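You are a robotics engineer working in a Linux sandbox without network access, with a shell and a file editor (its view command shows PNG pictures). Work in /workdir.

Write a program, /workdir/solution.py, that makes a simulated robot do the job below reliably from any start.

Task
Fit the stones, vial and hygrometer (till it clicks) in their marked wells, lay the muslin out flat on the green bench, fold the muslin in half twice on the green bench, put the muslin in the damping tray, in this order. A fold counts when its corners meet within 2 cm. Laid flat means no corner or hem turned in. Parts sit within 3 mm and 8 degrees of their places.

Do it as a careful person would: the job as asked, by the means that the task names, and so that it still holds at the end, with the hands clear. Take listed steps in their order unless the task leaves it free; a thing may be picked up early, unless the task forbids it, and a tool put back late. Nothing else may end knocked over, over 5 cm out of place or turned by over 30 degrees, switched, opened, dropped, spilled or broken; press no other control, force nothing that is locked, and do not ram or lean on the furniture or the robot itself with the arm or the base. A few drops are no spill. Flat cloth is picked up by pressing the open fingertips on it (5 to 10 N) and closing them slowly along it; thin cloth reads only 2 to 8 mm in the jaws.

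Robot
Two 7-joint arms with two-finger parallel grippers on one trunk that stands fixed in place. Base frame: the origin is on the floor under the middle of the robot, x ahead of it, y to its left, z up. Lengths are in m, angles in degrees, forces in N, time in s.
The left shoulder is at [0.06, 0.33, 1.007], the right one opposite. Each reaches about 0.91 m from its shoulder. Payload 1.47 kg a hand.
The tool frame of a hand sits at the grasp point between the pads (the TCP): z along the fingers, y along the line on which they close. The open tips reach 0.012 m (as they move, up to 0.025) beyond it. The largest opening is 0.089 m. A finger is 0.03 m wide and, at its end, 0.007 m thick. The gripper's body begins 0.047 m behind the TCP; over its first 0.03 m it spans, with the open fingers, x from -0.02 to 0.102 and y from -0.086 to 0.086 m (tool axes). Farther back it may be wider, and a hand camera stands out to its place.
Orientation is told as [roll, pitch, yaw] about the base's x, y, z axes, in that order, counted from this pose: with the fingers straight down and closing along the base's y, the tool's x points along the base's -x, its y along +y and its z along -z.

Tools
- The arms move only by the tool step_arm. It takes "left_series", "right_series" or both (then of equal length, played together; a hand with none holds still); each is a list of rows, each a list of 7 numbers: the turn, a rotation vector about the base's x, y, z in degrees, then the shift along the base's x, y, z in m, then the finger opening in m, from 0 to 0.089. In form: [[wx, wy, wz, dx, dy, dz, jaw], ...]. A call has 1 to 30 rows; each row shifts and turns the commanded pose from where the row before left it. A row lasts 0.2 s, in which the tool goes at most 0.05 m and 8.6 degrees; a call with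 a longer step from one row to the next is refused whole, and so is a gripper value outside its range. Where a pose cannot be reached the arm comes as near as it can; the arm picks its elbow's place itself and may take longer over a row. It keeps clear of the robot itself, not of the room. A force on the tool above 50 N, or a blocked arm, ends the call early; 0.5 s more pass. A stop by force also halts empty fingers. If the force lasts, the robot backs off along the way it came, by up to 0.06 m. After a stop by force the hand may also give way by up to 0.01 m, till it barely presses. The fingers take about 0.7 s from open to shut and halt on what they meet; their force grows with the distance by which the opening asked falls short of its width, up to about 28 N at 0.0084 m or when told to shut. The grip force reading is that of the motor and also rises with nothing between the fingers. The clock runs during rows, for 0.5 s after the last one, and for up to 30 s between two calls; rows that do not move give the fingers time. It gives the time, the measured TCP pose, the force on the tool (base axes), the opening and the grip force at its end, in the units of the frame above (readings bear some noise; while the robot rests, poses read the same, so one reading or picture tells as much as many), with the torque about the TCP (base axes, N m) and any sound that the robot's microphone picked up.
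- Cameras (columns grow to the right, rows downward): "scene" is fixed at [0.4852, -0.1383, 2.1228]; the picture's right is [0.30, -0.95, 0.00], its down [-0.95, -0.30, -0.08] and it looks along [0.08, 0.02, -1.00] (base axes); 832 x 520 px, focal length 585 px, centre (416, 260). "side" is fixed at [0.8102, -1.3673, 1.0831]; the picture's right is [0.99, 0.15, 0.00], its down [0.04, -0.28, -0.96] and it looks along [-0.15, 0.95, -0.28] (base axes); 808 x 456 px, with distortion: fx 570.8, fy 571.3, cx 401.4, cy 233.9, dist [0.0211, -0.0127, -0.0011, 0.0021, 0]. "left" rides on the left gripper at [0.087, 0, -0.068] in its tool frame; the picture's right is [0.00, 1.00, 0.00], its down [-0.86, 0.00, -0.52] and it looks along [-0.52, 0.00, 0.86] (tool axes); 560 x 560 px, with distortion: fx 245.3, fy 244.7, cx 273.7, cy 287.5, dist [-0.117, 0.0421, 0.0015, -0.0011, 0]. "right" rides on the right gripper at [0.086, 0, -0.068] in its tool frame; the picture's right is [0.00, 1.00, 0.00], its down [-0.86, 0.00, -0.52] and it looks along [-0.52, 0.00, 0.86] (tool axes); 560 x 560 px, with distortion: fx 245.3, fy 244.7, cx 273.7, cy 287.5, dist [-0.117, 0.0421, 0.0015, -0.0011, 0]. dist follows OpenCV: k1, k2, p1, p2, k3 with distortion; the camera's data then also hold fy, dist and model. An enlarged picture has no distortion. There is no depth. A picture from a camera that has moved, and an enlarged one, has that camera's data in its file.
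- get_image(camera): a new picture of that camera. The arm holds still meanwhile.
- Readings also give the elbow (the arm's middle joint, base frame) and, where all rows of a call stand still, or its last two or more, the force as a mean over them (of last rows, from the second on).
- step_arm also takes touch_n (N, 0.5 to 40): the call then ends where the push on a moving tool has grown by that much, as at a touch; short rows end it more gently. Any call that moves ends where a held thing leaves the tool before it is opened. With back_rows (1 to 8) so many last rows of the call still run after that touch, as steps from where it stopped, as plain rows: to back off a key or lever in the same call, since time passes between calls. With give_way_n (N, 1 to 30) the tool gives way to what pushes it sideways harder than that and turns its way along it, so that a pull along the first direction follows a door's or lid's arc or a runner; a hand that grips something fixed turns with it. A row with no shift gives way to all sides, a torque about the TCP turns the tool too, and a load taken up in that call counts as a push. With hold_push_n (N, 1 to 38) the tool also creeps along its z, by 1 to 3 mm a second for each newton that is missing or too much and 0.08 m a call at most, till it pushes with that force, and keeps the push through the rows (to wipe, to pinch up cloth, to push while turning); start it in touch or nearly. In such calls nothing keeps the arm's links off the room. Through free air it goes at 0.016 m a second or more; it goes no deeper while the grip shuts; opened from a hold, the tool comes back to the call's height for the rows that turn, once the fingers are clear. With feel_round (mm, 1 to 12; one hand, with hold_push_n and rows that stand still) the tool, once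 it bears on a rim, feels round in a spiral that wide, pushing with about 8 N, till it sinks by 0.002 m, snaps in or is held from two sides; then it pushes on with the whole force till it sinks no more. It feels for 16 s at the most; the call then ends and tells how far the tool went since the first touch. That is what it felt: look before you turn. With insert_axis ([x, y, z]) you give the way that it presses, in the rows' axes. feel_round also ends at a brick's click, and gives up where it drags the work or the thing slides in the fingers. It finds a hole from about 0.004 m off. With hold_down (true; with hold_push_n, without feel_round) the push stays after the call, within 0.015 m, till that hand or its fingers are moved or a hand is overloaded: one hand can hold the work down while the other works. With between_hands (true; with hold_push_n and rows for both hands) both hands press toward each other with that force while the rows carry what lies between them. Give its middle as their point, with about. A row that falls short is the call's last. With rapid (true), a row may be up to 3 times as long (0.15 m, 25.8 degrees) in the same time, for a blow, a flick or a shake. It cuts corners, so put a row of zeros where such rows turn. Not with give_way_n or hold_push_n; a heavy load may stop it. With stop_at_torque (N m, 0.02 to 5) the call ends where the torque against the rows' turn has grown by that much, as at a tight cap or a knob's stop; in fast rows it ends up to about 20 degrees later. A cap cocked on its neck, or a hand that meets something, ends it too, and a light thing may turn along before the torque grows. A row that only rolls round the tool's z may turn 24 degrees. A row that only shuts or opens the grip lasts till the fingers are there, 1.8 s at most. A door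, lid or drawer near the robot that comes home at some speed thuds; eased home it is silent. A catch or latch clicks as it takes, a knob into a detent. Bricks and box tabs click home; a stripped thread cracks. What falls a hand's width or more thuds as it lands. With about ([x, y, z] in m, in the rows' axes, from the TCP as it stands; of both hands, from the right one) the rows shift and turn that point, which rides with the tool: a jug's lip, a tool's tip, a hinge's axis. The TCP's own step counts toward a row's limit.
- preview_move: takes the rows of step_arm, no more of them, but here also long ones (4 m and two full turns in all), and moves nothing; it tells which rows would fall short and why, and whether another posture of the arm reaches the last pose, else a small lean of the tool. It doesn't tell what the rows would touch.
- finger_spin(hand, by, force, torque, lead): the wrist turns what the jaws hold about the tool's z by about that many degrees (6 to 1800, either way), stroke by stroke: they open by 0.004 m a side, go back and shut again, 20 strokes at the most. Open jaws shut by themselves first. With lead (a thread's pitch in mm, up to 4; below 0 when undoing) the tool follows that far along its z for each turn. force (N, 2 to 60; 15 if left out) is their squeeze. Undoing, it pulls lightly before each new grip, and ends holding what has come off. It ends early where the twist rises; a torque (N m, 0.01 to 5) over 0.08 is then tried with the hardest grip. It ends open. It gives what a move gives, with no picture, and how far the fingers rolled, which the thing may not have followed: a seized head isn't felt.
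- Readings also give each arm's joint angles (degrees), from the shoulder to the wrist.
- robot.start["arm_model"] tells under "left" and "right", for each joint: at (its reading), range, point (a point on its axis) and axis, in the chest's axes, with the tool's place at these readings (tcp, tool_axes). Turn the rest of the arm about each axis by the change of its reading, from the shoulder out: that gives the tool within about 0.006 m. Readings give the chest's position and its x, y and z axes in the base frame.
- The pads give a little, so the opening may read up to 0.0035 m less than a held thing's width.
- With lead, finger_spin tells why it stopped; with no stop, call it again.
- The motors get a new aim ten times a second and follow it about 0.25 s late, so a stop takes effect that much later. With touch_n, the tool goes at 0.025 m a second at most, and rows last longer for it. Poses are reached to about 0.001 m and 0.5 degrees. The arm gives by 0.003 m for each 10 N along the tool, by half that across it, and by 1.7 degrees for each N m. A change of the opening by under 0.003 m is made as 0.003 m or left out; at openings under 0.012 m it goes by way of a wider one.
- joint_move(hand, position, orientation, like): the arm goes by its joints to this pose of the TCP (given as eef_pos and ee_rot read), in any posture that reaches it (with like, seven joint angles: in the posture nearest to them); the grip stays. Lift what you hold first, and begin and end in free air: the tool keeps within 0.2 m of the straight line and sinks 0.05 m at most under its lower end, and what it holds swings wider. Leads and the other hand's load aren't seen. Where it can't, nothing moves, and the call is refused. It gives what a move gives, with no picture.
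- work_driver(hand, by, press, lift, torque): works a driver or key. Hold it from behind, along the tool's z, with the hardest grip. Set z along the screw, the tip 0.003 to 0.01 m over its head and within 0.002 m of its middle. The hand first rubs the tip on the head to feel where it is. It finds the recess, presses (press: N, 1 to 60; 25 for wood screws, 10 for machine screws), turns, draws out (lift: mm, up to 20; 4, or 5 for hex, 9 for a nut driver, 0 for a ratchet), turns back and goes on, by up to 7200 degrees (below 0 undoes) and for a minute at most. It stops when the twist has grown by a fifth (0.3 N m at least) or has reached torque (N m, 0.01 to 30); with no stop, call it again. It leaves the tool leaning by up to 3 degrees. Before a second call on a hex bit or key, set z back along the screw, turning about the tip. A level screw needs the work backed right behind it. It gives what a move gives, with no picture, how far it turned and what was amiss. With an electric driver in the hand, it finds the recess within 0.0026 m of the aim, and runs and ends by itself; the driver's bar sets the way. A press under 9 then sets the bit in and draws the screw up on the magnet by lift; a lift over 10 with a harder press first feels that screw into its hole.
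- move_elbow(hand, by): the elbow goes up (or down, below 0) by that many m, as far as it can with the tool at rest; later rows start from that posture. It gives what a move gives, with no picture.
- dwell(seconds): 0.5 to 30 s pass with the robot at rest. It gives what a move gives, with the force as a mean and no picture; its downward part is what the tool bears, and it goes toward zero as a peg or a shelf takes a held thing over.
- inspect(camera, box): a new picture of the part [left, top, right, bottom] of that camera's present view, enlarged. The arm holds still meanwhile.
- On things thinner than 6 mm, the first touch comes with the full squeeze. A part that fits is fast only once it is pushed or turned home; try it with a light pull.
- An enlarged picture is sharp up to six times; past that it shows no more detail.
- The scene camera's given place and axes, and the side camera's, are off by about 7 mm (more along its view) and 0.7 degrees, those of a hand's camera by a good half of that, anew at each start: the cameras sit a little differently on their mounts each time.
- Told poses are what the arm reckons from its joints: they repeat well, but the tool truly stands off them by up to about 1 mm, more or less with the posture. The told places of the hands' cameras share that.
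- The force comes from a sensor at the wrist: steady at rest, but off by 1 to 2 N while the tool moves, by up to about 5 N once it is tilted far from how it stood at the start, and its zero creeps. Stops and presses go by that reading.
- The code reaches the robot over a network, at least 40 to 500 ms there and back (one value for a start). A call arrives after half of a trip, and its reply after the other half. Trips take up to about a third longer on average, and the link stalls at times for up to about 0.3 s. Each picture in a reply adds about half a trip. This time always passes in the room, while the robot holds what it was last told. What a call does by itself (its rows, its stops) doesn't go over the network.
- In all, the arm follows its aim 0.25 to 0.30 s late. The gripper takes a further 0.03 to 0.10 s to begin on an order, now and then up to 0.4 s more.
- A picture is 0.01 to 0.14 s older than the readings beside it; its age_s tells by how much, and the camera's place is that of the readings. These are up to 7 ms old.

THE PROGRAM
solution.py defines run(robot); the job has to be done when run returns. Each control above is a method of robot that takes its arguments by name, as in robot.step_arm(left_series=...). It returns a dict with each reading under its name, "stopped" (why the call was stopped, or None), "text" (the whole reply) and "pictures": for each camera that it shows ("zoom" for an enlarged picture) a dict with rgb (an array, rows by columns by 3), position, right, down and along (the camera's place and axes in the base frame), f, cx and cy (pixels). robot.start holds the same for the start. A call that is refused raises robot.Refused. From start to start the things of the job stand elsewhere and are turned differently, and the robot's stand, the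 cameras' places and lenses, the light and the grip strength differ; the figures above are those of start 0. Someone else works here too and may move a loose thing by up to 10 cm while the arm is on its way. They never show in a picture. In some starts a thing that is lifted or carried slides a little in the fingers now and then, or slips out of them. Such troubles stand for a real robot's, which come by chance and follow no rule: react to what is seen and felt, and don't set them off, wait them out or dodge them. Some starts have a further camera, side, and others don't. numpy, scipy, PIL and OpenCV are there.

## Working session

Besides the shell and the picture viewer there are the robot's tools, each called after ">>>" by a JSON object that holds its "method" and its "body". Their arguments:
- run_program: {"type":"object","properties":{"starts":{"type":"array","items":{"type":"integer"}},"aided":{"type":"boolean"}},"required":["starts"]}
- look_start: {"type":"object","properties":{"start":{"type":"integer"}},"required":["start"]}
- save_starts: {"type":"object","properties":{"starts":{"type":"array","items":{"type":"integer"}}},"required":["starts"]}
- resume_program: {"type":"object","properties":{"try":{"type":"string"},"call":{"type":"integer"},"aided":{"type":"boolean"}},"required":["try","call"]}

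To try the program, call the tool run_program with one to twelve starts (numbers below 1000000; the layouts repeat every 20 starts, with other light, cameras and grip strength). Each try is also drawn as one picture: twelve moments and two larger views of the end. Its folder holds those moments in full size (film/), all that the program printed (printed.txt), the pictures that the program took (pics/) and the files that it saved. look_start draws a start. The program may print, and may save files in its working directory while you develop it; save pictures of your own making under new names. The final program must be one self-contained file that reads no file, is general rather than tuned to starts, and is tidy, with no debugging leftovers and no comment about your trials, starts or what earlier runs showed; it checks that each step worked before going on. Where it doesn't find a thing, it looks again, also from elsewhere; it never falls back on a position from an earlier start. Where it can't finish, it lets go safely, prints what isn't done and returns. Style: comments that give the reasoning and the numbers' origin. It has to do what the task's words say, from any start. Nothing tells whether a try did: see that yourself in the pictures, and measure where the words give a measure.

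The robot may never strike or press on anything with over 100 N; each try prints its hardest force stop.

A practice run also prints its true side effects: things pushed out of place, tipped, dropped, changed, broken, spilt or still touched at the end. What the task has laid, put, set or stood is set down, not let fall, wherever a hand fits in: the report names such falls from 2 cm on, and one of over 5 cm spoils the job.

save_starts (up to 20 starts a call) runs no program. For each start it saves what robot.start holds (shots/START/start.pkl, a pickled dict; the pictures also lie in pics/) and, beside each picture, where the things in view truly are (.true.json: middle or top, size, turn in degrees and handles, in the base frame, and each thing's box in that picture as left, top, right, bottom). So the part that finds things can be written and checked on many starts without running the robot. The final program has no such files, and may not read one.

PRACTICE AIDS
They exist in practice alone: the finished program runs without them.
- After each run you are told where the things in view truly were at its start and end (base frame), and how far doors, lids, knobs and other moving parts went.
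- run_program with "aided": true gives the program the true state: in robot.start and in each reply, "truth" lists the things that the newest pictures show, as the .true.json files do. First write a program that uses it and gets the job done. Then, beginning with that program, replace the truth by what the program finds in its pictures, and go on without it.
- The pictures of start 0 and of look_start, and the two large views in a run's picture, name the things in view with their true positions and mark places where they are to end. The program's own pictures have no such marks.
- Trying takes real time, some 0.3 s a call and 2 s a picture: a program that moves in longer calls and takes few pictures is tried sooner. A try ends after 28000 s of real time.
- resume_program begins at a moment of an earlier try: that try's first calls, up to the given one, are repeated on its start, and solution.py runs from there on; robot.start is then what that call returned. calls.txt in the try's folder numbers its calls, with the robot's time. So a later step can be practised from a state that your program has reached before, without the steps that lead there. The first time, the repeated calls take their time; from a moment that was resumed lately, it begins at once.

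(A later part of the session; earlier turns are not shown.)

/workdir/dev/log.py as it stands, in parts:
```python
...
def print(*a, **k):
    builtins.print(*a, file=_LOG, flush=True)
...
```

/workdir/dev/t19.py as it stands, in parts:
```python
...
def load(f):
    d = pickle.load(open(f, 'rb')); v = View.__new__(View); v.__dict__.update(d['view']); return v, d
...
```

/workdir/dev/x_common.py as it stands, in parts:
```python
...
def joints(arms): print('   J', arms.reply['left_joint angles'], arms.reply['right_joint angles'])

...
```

```bash
cd /workdir; for d in runs/039*; do echo $d; awk '/LOOK .* fold1/{f=1} f' $d/log.txt | grep -A12 "LOOK .* fold1" | grep "widths\|LOOK\|STOP" | cut -c1-120 | head -7; done; ls runs/039_start335; tail -30 runs/039_start335/printed.txt
```

```text
runs/039_start324
LOOK 17 fold1 t781 a0.52 0.49 size [180, 177, 337, 337] gaps [0, 4, 1, 1] skew [3, 1, 3, 0] dent 2 z 6 true [2, 6, 335, 
   widths [0.0021] [[0.407, 0.031]] [179]
   widths [0.0032] [[0.501, 0.03]] [179]
LOOK 18 fold2 t830 a0.30 0.29 size [178, 194, 186, 195] gaps [11, 5, 24, 11] skew [22, 5, 76, 8] dent 8 z 5 true [9, 26,
   widths [0.0028] [[0.393, -0.032]] [139]
LOOK 19 tray t876 a0.21 0.23 size [201, 133, 201, 151] gaps [34, 6, 32, 3] skew [90, 1, 90, 90] dent 20 z 10 true [18, 1
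runs/039_start325
LOOK 18 fold1 t892 a0.51 0.51 size [173, 181, 335, 340] gaps [0, 3, 3, 3] skew [3, 3, 2, 6] dent 2 z 7 true [4, 11, 327,
   widths [0.002] [[0.408, 0.097]] [180]
   widths [0.0036] [[0.5, 0.097]] [180]
LOOK 19 fold2 t946 a0.26 0.26 size [169, 175, 175, 183] gaps [10, 3, 5, 3] skew [25, 1, 13, 3] dent 1 z 12 true [2, 14, 
   widths [0.004] [[0.404, 0.034]] [143]
LOOK 20 tray t989 a0.24 0.25 size [160, 171, 179, 163] gaps [9, 3, 5, 2] skew [31, 7, 0, 0] dent 2 z 18 true [2, 10, 11,
runs/039_start326
LOOK 23 fold1 t907 a0.52 0.5 size [167, 170, 355, 360] gaps [0, 4, 1, 0] skew [6, 1, 9, 6] dent 2 z 16 true [19, 27, 327
   widths [0.0016] [[0.42, 0.14]] [180]
   widths [0.002] [[0.504, 0.14]] [180]
LOOK 24 fold2 t965 a0.34 0.34 size [140, 216, 233, 235] gaps [11, 0, 8, 60] skew [90, 4, 29, 90] dent 32 z 14 true [20, 
LOOK 25  t966 a0.34 0.34 size [138, 216, 233, 231] gaps [11, 0, 8, 60] skew [90, 5, 25, 90] dent 32 z 14 true [20, 92, 1
   widths [0.002] [[0.523, 0.212]] [148]
LOOK 26 one t992 a0.54 0.52 size [330, 145, 279, 220] gaps [0, 11, 24, 2] skew [90, 14, 16, 90] dent 63 z 9 true [149, 2
runs/039_start327
LOOK 7 fold1 t419 a0.52 0.52 size [178, 179, 333, 341] gaps [1, 4, 5, 0] skew [1, 8, 1, 0] dent 1 z 2 true [2, 5, 332, 3
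   widths [0.004] [[0.407, 0.099]] [181]
   widths [0.0027] [[0.501, 0.1]] [181]
LOOK 8 fold2 t479 a0.27 0.26 size [169, 177, 178, 183] gaps [1, 2, 6, 1] skew [4, 0, 12, 5] dent 1 z 4 true [4, 9, 9, 11
   widths [0.0036] [[0.399, 0.031]] [143]
LOOK 9 tray t520 a0.24 0.26 size [161, 172, 178, 167] gaps [4, 2, 5, 4] skew [5, 2, 3, 0] dent 2 z 11 true [1, 4, 10, 11
runs/039_start328
runs/039_start329
LOOK 12 fold1 t608 a0.52 0.5 size [170, 168, 357, 363] gaps [0, 3, 5, 0] skew [3, 4, 7, 6] dent 2 z 20 true [13, 26, 341
   widths [0.0036] [[0.404, 0.153]] [180]
   widths [0.0033] [[0.488, 0.153]] [180]
LOOK 13 fold2 t657 a0.27 0.26 size [170, 172, 182, 183] gaps [1, 3, 2, 1] skew [2, 0, 1, 6] dent 1 z 14 true [2, 13, 14,
   widths [0.0027] [[0.401, 0.086]] [139]
LOOK 14 tray t698 a0.25 0.26 size [161, 172, 166, 184] gaps [4, 5, 2, 6] skew [4, 13, 0, 2] dent 1 z 23 true [2, 9, 11, 
runs/039_start330
LOOK 25 fold1 t1110 a0.52 0.52 size [167, 171, 358, 354] gaps [0, 0, 6, 0] skew [1, 3, 8, 2] dent 2 z 16 true [4, 18, 34
   widths [0.0024] [[0.404, 0.039]] [181]
   widths [0.0031] [[0.488, 0.04]] [181]
LOOK 26 fold2 t1163 a0.27 0.26 size [167, 178, 182, 182] gaps [1, 3, 8, 2] skew [1, 2, 13, 0] dent 1 z 4 true [4, 8, 11,
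   widths [0.0027] [[0.398, -0.021]] [140]
   STOP 1191.4 the arm fell short
runs/039_start331
runs/039_start332
runs/039_start333
LOOK 13 fold1 t712 a0.51 0.51 size [167, 169, 357, 355] gaps [2, 1, 4, 0] skew [2, 2, 3, 7] dent 2 z 2 true [1, 3, 351, 
   STOP 730.5 stopped in row 1 (right hand): the held thing left the tool; the commanded pose is now the measured one
   widths [0.0] [[0.407, 0.179]] [181]
LOOK 14 fold2 t740 a0.49 0.48 size [166, 168, 325, 356] gaps [0, 7, 10, 0] skew [2, 2, 4, 1] dent 7 z 2 true [1, 8, 346,
LOOK 15  t743 a0.48 0.48 size [166, 168, 325, 356] gaps [1, 7, 10, 0] skew [2, 0, 2, 1] dent 7 z 2 true [1, 8, 346, 347,
   widths [0.0039] [[0.524, 0.321]] [186]
LOOK 16 one t775 a0.41 0.4 size [200, 172, 328, 322] gaps [42, 1, 40, 9] skew [90, 12, 90, 90] dent 21 z 2 true [4, 22, 
runs/039_start334
LOOK 10 fold1 t492 a0.51 0.52 size [167, 169, 356, 357] gaps [0, 3, 1, 16] skew [5, 2, 3, 40] dent 2 z 22 true [6, 25, 3
   widths [0.0024] [[0.404, 0.055]] [180]
   widths [0.0027] [[0.487, 0.054]] [180]
LOOK 11 fold2 t552 a0.27 0.26 size [166, 178, 179, 185] gaps [0, 3, 7, 1] skew [4, 3, 16, 2] dent 1 z 24 true [10, 17, 2
   widths [0.0027] [[0.399, -0.005]] [139]
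runs/039_start335
LOOK 10 fold1 t752 a0.52 0.51 size [170, 169, 357, 355] gaps [2, 1, 4, 0] skew [1, 1, 0, 7] dent 2 z 4 true [2, 4, 354, 
   widths [0.0024] [[0.404, 0.116]] [180]
   widths [0.0031] [[0.488, 0.116]] [180]
LOOK 11 fold2 t805 a0.27 0.27 size [169, 177, 182, 183] gaps [2, 9, 3, 3] skew [0, 20, 1, 1] dent 1 z 2 true [5, 5, 7, 9
   widths [0.0027] [[0.395, 0.053]] [138]
LOOK 12 tray t849 a0.25 0.26 size [161, 171, 171, 180] gaps [6, 4, 3, 6] skew [15, 1, 1, 3] dent 2 z 9 true [2, 3, 4, 5,
bench.png
calls.txt
film
film.png
joints.txt
log.txt
look1.pkl
look10.pkl
look11.pkl
look12.pkl
look2.pkl
look3.pkl
look4.pkl
look5.pkl
look6.pkl
look7.pkl
look8.pkl
look9.pkl
pics
plans.png
printed.txt
solution.py
```

```bash
cd /workdir; python - <<'E'
import glob,re
for f in sorted(glob.glob('runs/03[69]*/joints.txt')):
    prev=None; out=[]; n=[0,0]; tot=0
    for l in open(f):
        t=l.split()[0]; J=[eval(x) for x in re.findall(r'\[-?\d+, [^\]]*\]',l)]
        st=[j[5]<0 for j in J]; tot+=1
        for k in range(2): n[k]+=st[k]
        if prev and any(a and not b for a,b in zip(st,prev[0])):
            k=[a and not b for a,b in zip(st,prev[0])].index(True)
            out.append((t,k,prev[1].split('|')[k].strip(),l.split('|')[k].strip()))
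        prev=(st,l)
    print(f,n,tot)
    for o in out[:4]: print('    ',o)
E
python - <<'E'
import pickle
s=pickle.load(open('/workdir/shots/0/start.pkl','rb'))
print(s['arm_model']['right']['range'], s['arm_model']['left']['range'])
E
```

```text
runs/036_start312/joints.txt [1, 5] 244
     ('430.5', 1, '[ 0.72 -0.08  0.91] y89 l[5. 2.] [26, 50, -9, 55, 8, 70, 108]', '[ 0.39 -0.08  0.76] y89 l[25.  0.] [98, 21, -59, 152, -41, -2, 175]')
     ('492.1', 1, '[0.72 0.02 0.92] y271 l[ 6. 24.] [14, 50, 16, 59, 8, 56, -72]', '[0.39 0.02 0.76] y271 l[25. 20.] [56, 22, -4, 149, 16, -23, -55]')
     ('496.0', 0, '493.9 [0.42 0.15 0.76] y271 l[ 25. -15.] [48, 13, -15, 141, 147, 3, -21]', '496.0 [0.42 0.15 0.82] y271 l[ 25. -15.] [34, 2, 5, 148, 111, -5, 18]')
runs/036_start313/joints.txt [3, 3] 301
     ('602.6', 0, '597.6 [0.72 0.33 0.92] y91 l[0. 0.] [-4, 42, 8, 66, -6, 72, -86]', '602.6 [0.39 0.33 0.76] y91 l[25.  0.] [-8, 4, 10, 175, 4, -24, -91]')
     ('666.4', 1, '[0.72 0.11 0.91] y271 l[12. 28.] [12, 59, 35, 55, -15, 46, -57]', '[0.39 0.11 0.76] y271 l[25. 20.] [85, 34, -38, 131, -46, -14, 15]')
runs/036_start314/joints.txt [3, 19] 251
     ('471.3', 1, '[ 0.72 -0.1   0.92] y90 l[5. 2.] [17, 47, 5, 58, -4, 70, 112]', '[ 0.39 -0.1   0.76] y90 l[25.  0.] [101, 21, -65, 154, -43, -4, 174]')
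     ('543.0', 0, '538.1 [0.72 0.12 0.91] y271 l[  0. -15.] [20, 47, -13, 60, 25, 72, 95]', '543.0 [0.39 0.12 0.76] y271 l[ 25. -15.] [-12, 20, 54, 163, 38, -32, 88]')
runs/036_start315/joints.txt [2, 6] 555
     ('443.2', 1, '[0.72 0.05 0.92] y271 l[ 8. 25.] [15, 53, 20, 58, 4, 53, -69]', '[0.39 0.05 0.76] y271 l[24. 20.] [71, 26, -18, 144, 3, -20, -39]')
     ('446.4', 0, '445.1 [0.42 0.18 0.76] y271 l[ 25. -15.] [37, 10, -9, 144, 144, 4, -23]', '446.4 [0.42 0.18 0.82] y271 l[ 25. -15.] [32, -1, 2, 152, 107, -2, 18]')
     ('1329.2', 1, '[0.72 0.05 0.92] y271 l[ 8. 25.] [15, 52, 20, 60, 4, 51, -68]', '[0.39 0.05 0.76] y271 l[25. 20.] [71, 26, -18, 144, 4, -20, -40]')
     ('1332.3', 0, '1331.0 [0.42 0.18 0.76] y271 l[ 25. -15.] [37, 10, -8, 144, 144, 5, -23]', '1332.3 [0.42 0.18 0.82] y271 l[ 25. -15.] [32, -2, 2, 152, 106, -2, 19]')
runs/036_start316/joints.txt [3, 3] 318
     ('603.7', 0, '602.5 [0.41 0.27 0.76] y90 l[25.  0.] [-72, 16, 70, 155, -113, 14, 15]', '603.7 [0.41 0.27 0.82] y90 l[25.  0.] [-82, -25, 77, 153, -102, -25, 19]')
     ('680.3', 1, '[0.72 0.05 0.91] y272 l[ 8. 25.] [14, 52, 20, 60, 4, 51, -69]', '[0.39 0.05 0.76] y272 l[24. 20.] [71, 26, -18, 145, 6, -20, -42]')
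     ('683.3', 0, '682.1 [0.42 0.19 0.76] y272 l[ 25. -15.] [35, 10, -8, 145, 142, 5, -22]', '683.3 [0.42 0.19 0.82] y272 l[ 25. -15.] [32, -3, 2, 153, 103, -1, 21]')
runs/036_start317/joints.txt [0, 0] 445
runs/036_start318/joints.txt [1, 3] 483
     ('1029.8', 1, '[0.72 0.04 0.92] y271 l[ 6. 24.] [15, 52, 17, 57, 6, 57, -69]', '[0.39 0.04 0.76] y271 l[25. 20.] [65, 24, -12, 147, 11, -22, -47]')
     ('1033.7', 0, '1032.0 [0.42 0.16 0.76] y271 l[ 25. -15.] [51, 12, -19, 144, 142, 4, -17]', '1033.7 [0.42 0.16 0.82] y271 l[ 25. -15.] [45, 0, -8, 150, 107, -3, 19]')
runs/036_start319/joints.txt [6, 6] 494
     ('577.2', 1, '[0.72 0.03 0.91] y270 l[ 7. 24.] [14, 52, 18, 59, 5, 55, -68]', '[0.39 0.03 0.76] y270 l[25. 20.] [63, 24, -10, 148, 12, -22, -48]')
     ('580.1', 0, '579.0 [0.42 0.17 0.76] y270 l[ 25. -15.] [54, 12, -22, 144, 139, 5, -15]', '580.1 [0.42 0.17 0.82] y270 l[ 25. -15.] [49, 0, -13, 151, 106, -3, 20]')
     ('976.8', 0, '971.7 [0.72 0.26 0.91] y90 l[0. 0.] [4, 42, 4, 66, -3, 71, -82]', '976.8 [0.39 0.26 0.76] y90 l[25.  0.] [89, 28, -83, 168, -52, -29, -23]')
     ('1044.0', 1, '[0.72 0.04 0.92] y271 l[ 6. 24.] [15, 52, 17, 56, 6, 57, -69]', '[0.39 0.04 0.76] y271 l[25. 20.] [64, 24, -11, 147, 12, -22, -48]')
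runs/036_start320/joints.txt [1, 3] 232
     ('457.8', 1, '[0.73 0.03 0.92] y271 l[ 8. 25.] [14, 51, 18, 59, 6, 53, -71]', '[0.4  0.03 0.76] y271 l[25. 20.] [59, 24, -7, 147, 12, -22, -51]')
     ('460.9', 0, '459.6 [0.43 0.16 0.76] y271 l[ 25. -15.] [53, 13, -21, 142, 139, 5, -13]', '460.9 [0.43 0.16 0.82] y271 l[ 25. -15.] [46, 1, -9, 148, 108, -3, 20]')
runs/036_start321/joints.txt [0, 0] 434
runs/036_start322/joints.txt [1, 3] 229
     ('511.6', 1, '[0.72 0.02 0.92] y271 l[ 6. 24.] [7, 53, 31, 59, -7, 57, -64]', '[0.39 0.02 0.76] y271 l[25. 20.] [73, 24, -26, 149, -7, -21, -31]')
     ('515.0', 0, '513.6 [0.42 0.16 0.76] y271 l[ 25. -15.] [45, 12, -13, 142, 147, 4, -23]', '515.0 [0.42 0.16 0.82] y271 l[ 25. -15.] [35, 1, 3, 149, 109, -4, 19]')
runs/036_start323/joints.txt [0, 0] 461
runs/039_start324/joints.txt [3, 5] 502
     ('769.7', 1, '[ 0.72 -0.12  0.91] y91 l[2. 1.] [4, 51, 27, 55, -22, 76, 116]', '[ 0.39 -0.12  0.76] y91 l[25.  0.] [104, 20, -62, 161, 1, -8, 136]')
     ('822.0', 0, '816.6 [0.72 0.1  0.91] y270 l[  0. -15.] [27, 50, -22, 58, 33, 74, 93]', '822.0 [0.39 0.1  0.76] y270 l[ 25. -15.] [10, 18, 35, 162, 31, -31, 99]')
runs/039_start325/joints.txt [4, 3] 439
     ('879.6', 0, '875.1 [0.72 0.25 0.92] y270 l[0. 0.] [24, 46, -30, 63, 22, 76, 87]', '879.6 [0.39 0.25 0.76] y270 l[25.  0.] [90, 25, -81, 169, -47, -26, 152]')
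     ('938.7', 1, '[0.72 0.03 0.91] y270 l[ 7. 24.] [5, 55, 35, 60, -12, 54, -62]', '[0.39 0.03 0.76] y270 l[25. 20.] [81, 27, -34, 148, -14, -23, -21]')
     ('942.0', 0, '940.6 [0.42 0.17 0.76] y270 l[ 25. -15.] [41, 11, -10, 143, 141, 3, -19]', '942.0 [0.42 0.17 0.82] y270 l[ 25. -15.] [34, -1, 3, 151, 103, -2, 23]')
runs/039_start326/joints.txt [3, 3] 478
     ('898.7', 0, '893.9 [0.73 0.3  0.91] y270 l[0. 0.] [1, 46, 3, 60, -2, 74, 94]', '898.7 [0.4  0.3  0.76] y270 l[25.  0.] [71, 18, -74, 169, -41, -25, 134]')
     ('957.9', 1, '[0.73 0.08 0.92] y269 l[13. 28.] [14, 55, 24, 58, -1, 46, -64]', '[0.4  0.08 0.76] y269 l[25. 20.] [77, 29, -27, 139, -10, -17, -23]')
runs/039_start327/joints.txt [1, 3] 223
     ('467.9', 1, '[0.72 0.03 0.91] y271 l[ 6. 24.] [14, 52, 18, 59, 5, 55, -70]', '[0.39 0.03 0.76] y271 l[25. 20.] [64, 24, -12, 148, 11, -22, -48]')
     ('471.1', 0, '469.8 [0.42 0.17 0.76] y271 l[ 25. -15.] [45, 12, -16, 144, 150, 5, -27]', '471.1 [0.42 0.17 0.82] y271 l[ 25. -15.] [39, 1, -4, 148, 120, -3, 6]')
runs/039_start328/joints.txt [0, 0] 406
runs/039_start329/joints.txt [0, 3] 303
     ('649.5', 1, '[0.72 0.09 0.92] y271 l[10. 27.] [16, 54, 23, 56, 0, 49, -65]', '[0.39 0.09 0.76] y271 l[25. 20.] [80, 30, -28, 139, -11, -16, -21]')
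runs/039_start330/joints.txt [3, 18] 454
     ('1097.2', 1, '[ 0.72 -0.12  0.91] y91 l[2. 1.] [13, 48, 9, 57, -8, 72, 111]', '[ 0.39 -0.12  0.76] y91 l[25.  0.] [105, 21, -60, 160, 9, -8, 130]')
     ('1152.8', 0, '1148.0 [0.72 0.1  0.92] y271 l[  0. -15.] [23, 47, -15, 60, 27, 71, 96]', '1152.8 [0.39 0.1  0.76] y271 l[ 25. -15.] [-3, 22, 49, 161, 41, -35, 89]')
runs/039_start331/joints.txt [0, 0] 479
runs/039_start332/joints.txt [0, 0] 434
runs/039_start333/joints.txt [3, 0] 470
     ('700.4', 0, '696.1 [0.72 0.33 0.91] y90 l[0. 0.] [-1, 42, 1, 67, -1, 71, -90]', '700.4 [0.39 0.33 0.76] y90 l[25.  0.] [-4, 4, 2, 175, -2, -24, -90]')
runs/039_start334/joints.txt [2, 5] 251
     ('480.9', 1, '[ 0.72 -0.1   0.9 ] y90 l[2. 1.] [25, 51, -13, 54, 11, 74, 104]', '[ 0.39 -0.1   0.76] y90 l[25.  0.] [100, 20, -66, 155, -47, -4, 177]')
     ('536.8', 1, '[ 0.72 -0.01  0.92] y270 l[ 2. 21.] [15, 52, 11, 54, 11, 65, -73]', '[ 0.39 -0.01  0.76] y270 l[25. 20.] [38, 21, 15, 152, 27, -27, -67]')
     ('539.9', 0, '538.6 [0.42 0.12 0.76] y270 l[ 25. -15.] [59, 16, -21, 138, 149, 2, -19]', '539.9 [0.42 0.12 0.82] y270 l[ 25. -15.] [41, 6, 0, 140, 132, -7, -2]')
runs/039_start335/joints.txt [1, 3] 446
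     ('793.9', 1, '[0.72 0.05 0.92] y270 l[ 9. 25.] [14, 52, 22, 60, 2, 51, -66]', '[0.39 0.05 0.76] y270 l[25. 20.] [74, 26, -22, 145, 1, -20, -34]')
     ('797.4', 0, '796.1 [0.42 0.18 0.76] y270 l[ 25. -15.] [38, 10, -9, 144, 141, 4, -20]', '797.4 [0.42 0.18 0.82] y270 l[ 25. -15.] [34, -2, 1, 153, 100, -2, 25]')
[[-175.0, 175.0], [-116.0, 118.0], [-175.0, 175.0], [-3.0, 181.0], [-175.0, 175.0], [-95.0, 178.0], [-175.0, 175.0]] [[-175.0, 175.0], [-116.0, 118.0], [-175.0, 175.0], [-3.0, 181.0], [-175.0, 175.0], [-95.0, 178.0], [-175.0, 175.0]]
```

```bash
cd /workdir; python -c "
import cv2,numpy as np
a=cv2.imread('runs/039_start326/plans.png'); print(a.shape); cv2.imwrite('v/m.png',a[-3*375:])"; grep -A12 "LOOK 27" runs/039_start326/log.txt | cut -c1-200; grep -h "^band" runs/039*/log.txt runs/036*/log.txt | sort | uniq
```

```text
(3000, 1500, 3)
LOOK 27 rough< t1028 a0.50 0.5 size [365, 120, 167, 352] gaps [0, 92, 1, 0] skew [90, 90, 90, 90] dent 76 z 9 true [110, 211, 228, 283, 296, 377]
   trusts [0.05 0.94]
   shift left [ 4. -2.] 0.85
   shift right [0. 0.] 0.98
   widths [0.002, 0.002] [[0.35, 0.326], [0.5, 0.169]] [326, 219]
   span 0.199 [0.002, 0.002]
LOOK 28 rough> t1062 a0.82 0.8 size [305, 302, 349, 301] gaps [32, 4, 12, 22] skew [90, 22, 14, 90] dent 24 z 12 true [244, 295, 299, 321, 408, 409]
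   NOHEM False True
   NOHEM False False
   NOHEM False False
   trusts [0.76 0.65]
   shift left [-1. -1.] 0.98
   shift right [-4.  1.] 0.98
band -0.032 0.442 middle 0.178 near 0.3
band -0.033 0.446 middle 0.177 near 0.3
band -0.06 0.446 middle 0.15 near 0.3
band -0.068 0.494 middle 0.142 near 0.314
band -0.09 0.402 middle 0.12 near 0.3
band -0.092 0.446 middle 0.118 near 0.3
band -0.094 0.45 middle 0.116 near 0.3
band -0.122 0.446 middle 0.1 near 0.3
band -0.147 0.358 middle 0.1 near 0.3
band -0.173 0.398 middle 0.1 near 0.3
band -0.173 0.446 middle 0.1 near 0.3
band -0.178 0.402 middle 0.1 near 0.3
band -0.202 0.346 middle 0.072 near 0.314
band -0.206 0.398 middle 0.096 near 0.3
band -0.209 0.398 middle 0.094 near 0.31
band -0.215 0.398 middle 0.092 near 0.3
band -0.219 0.398 middle 0.089 near 0.3
band -0.229 0.398 middle 0.085 near 0.3
band -0.23 0.402 middle 0.086 near 0.3
band -0.243 0.35 middle 0.054 near 0.3
band -0.244 0.35 middle 0.053 near 0.3
band -0.252 0.35 middle 0.049 near 0.3
band -0.271 0.346 middle 0.037 near 0.3
band -0.29 0.346 middle 0.028 near 0.3
```

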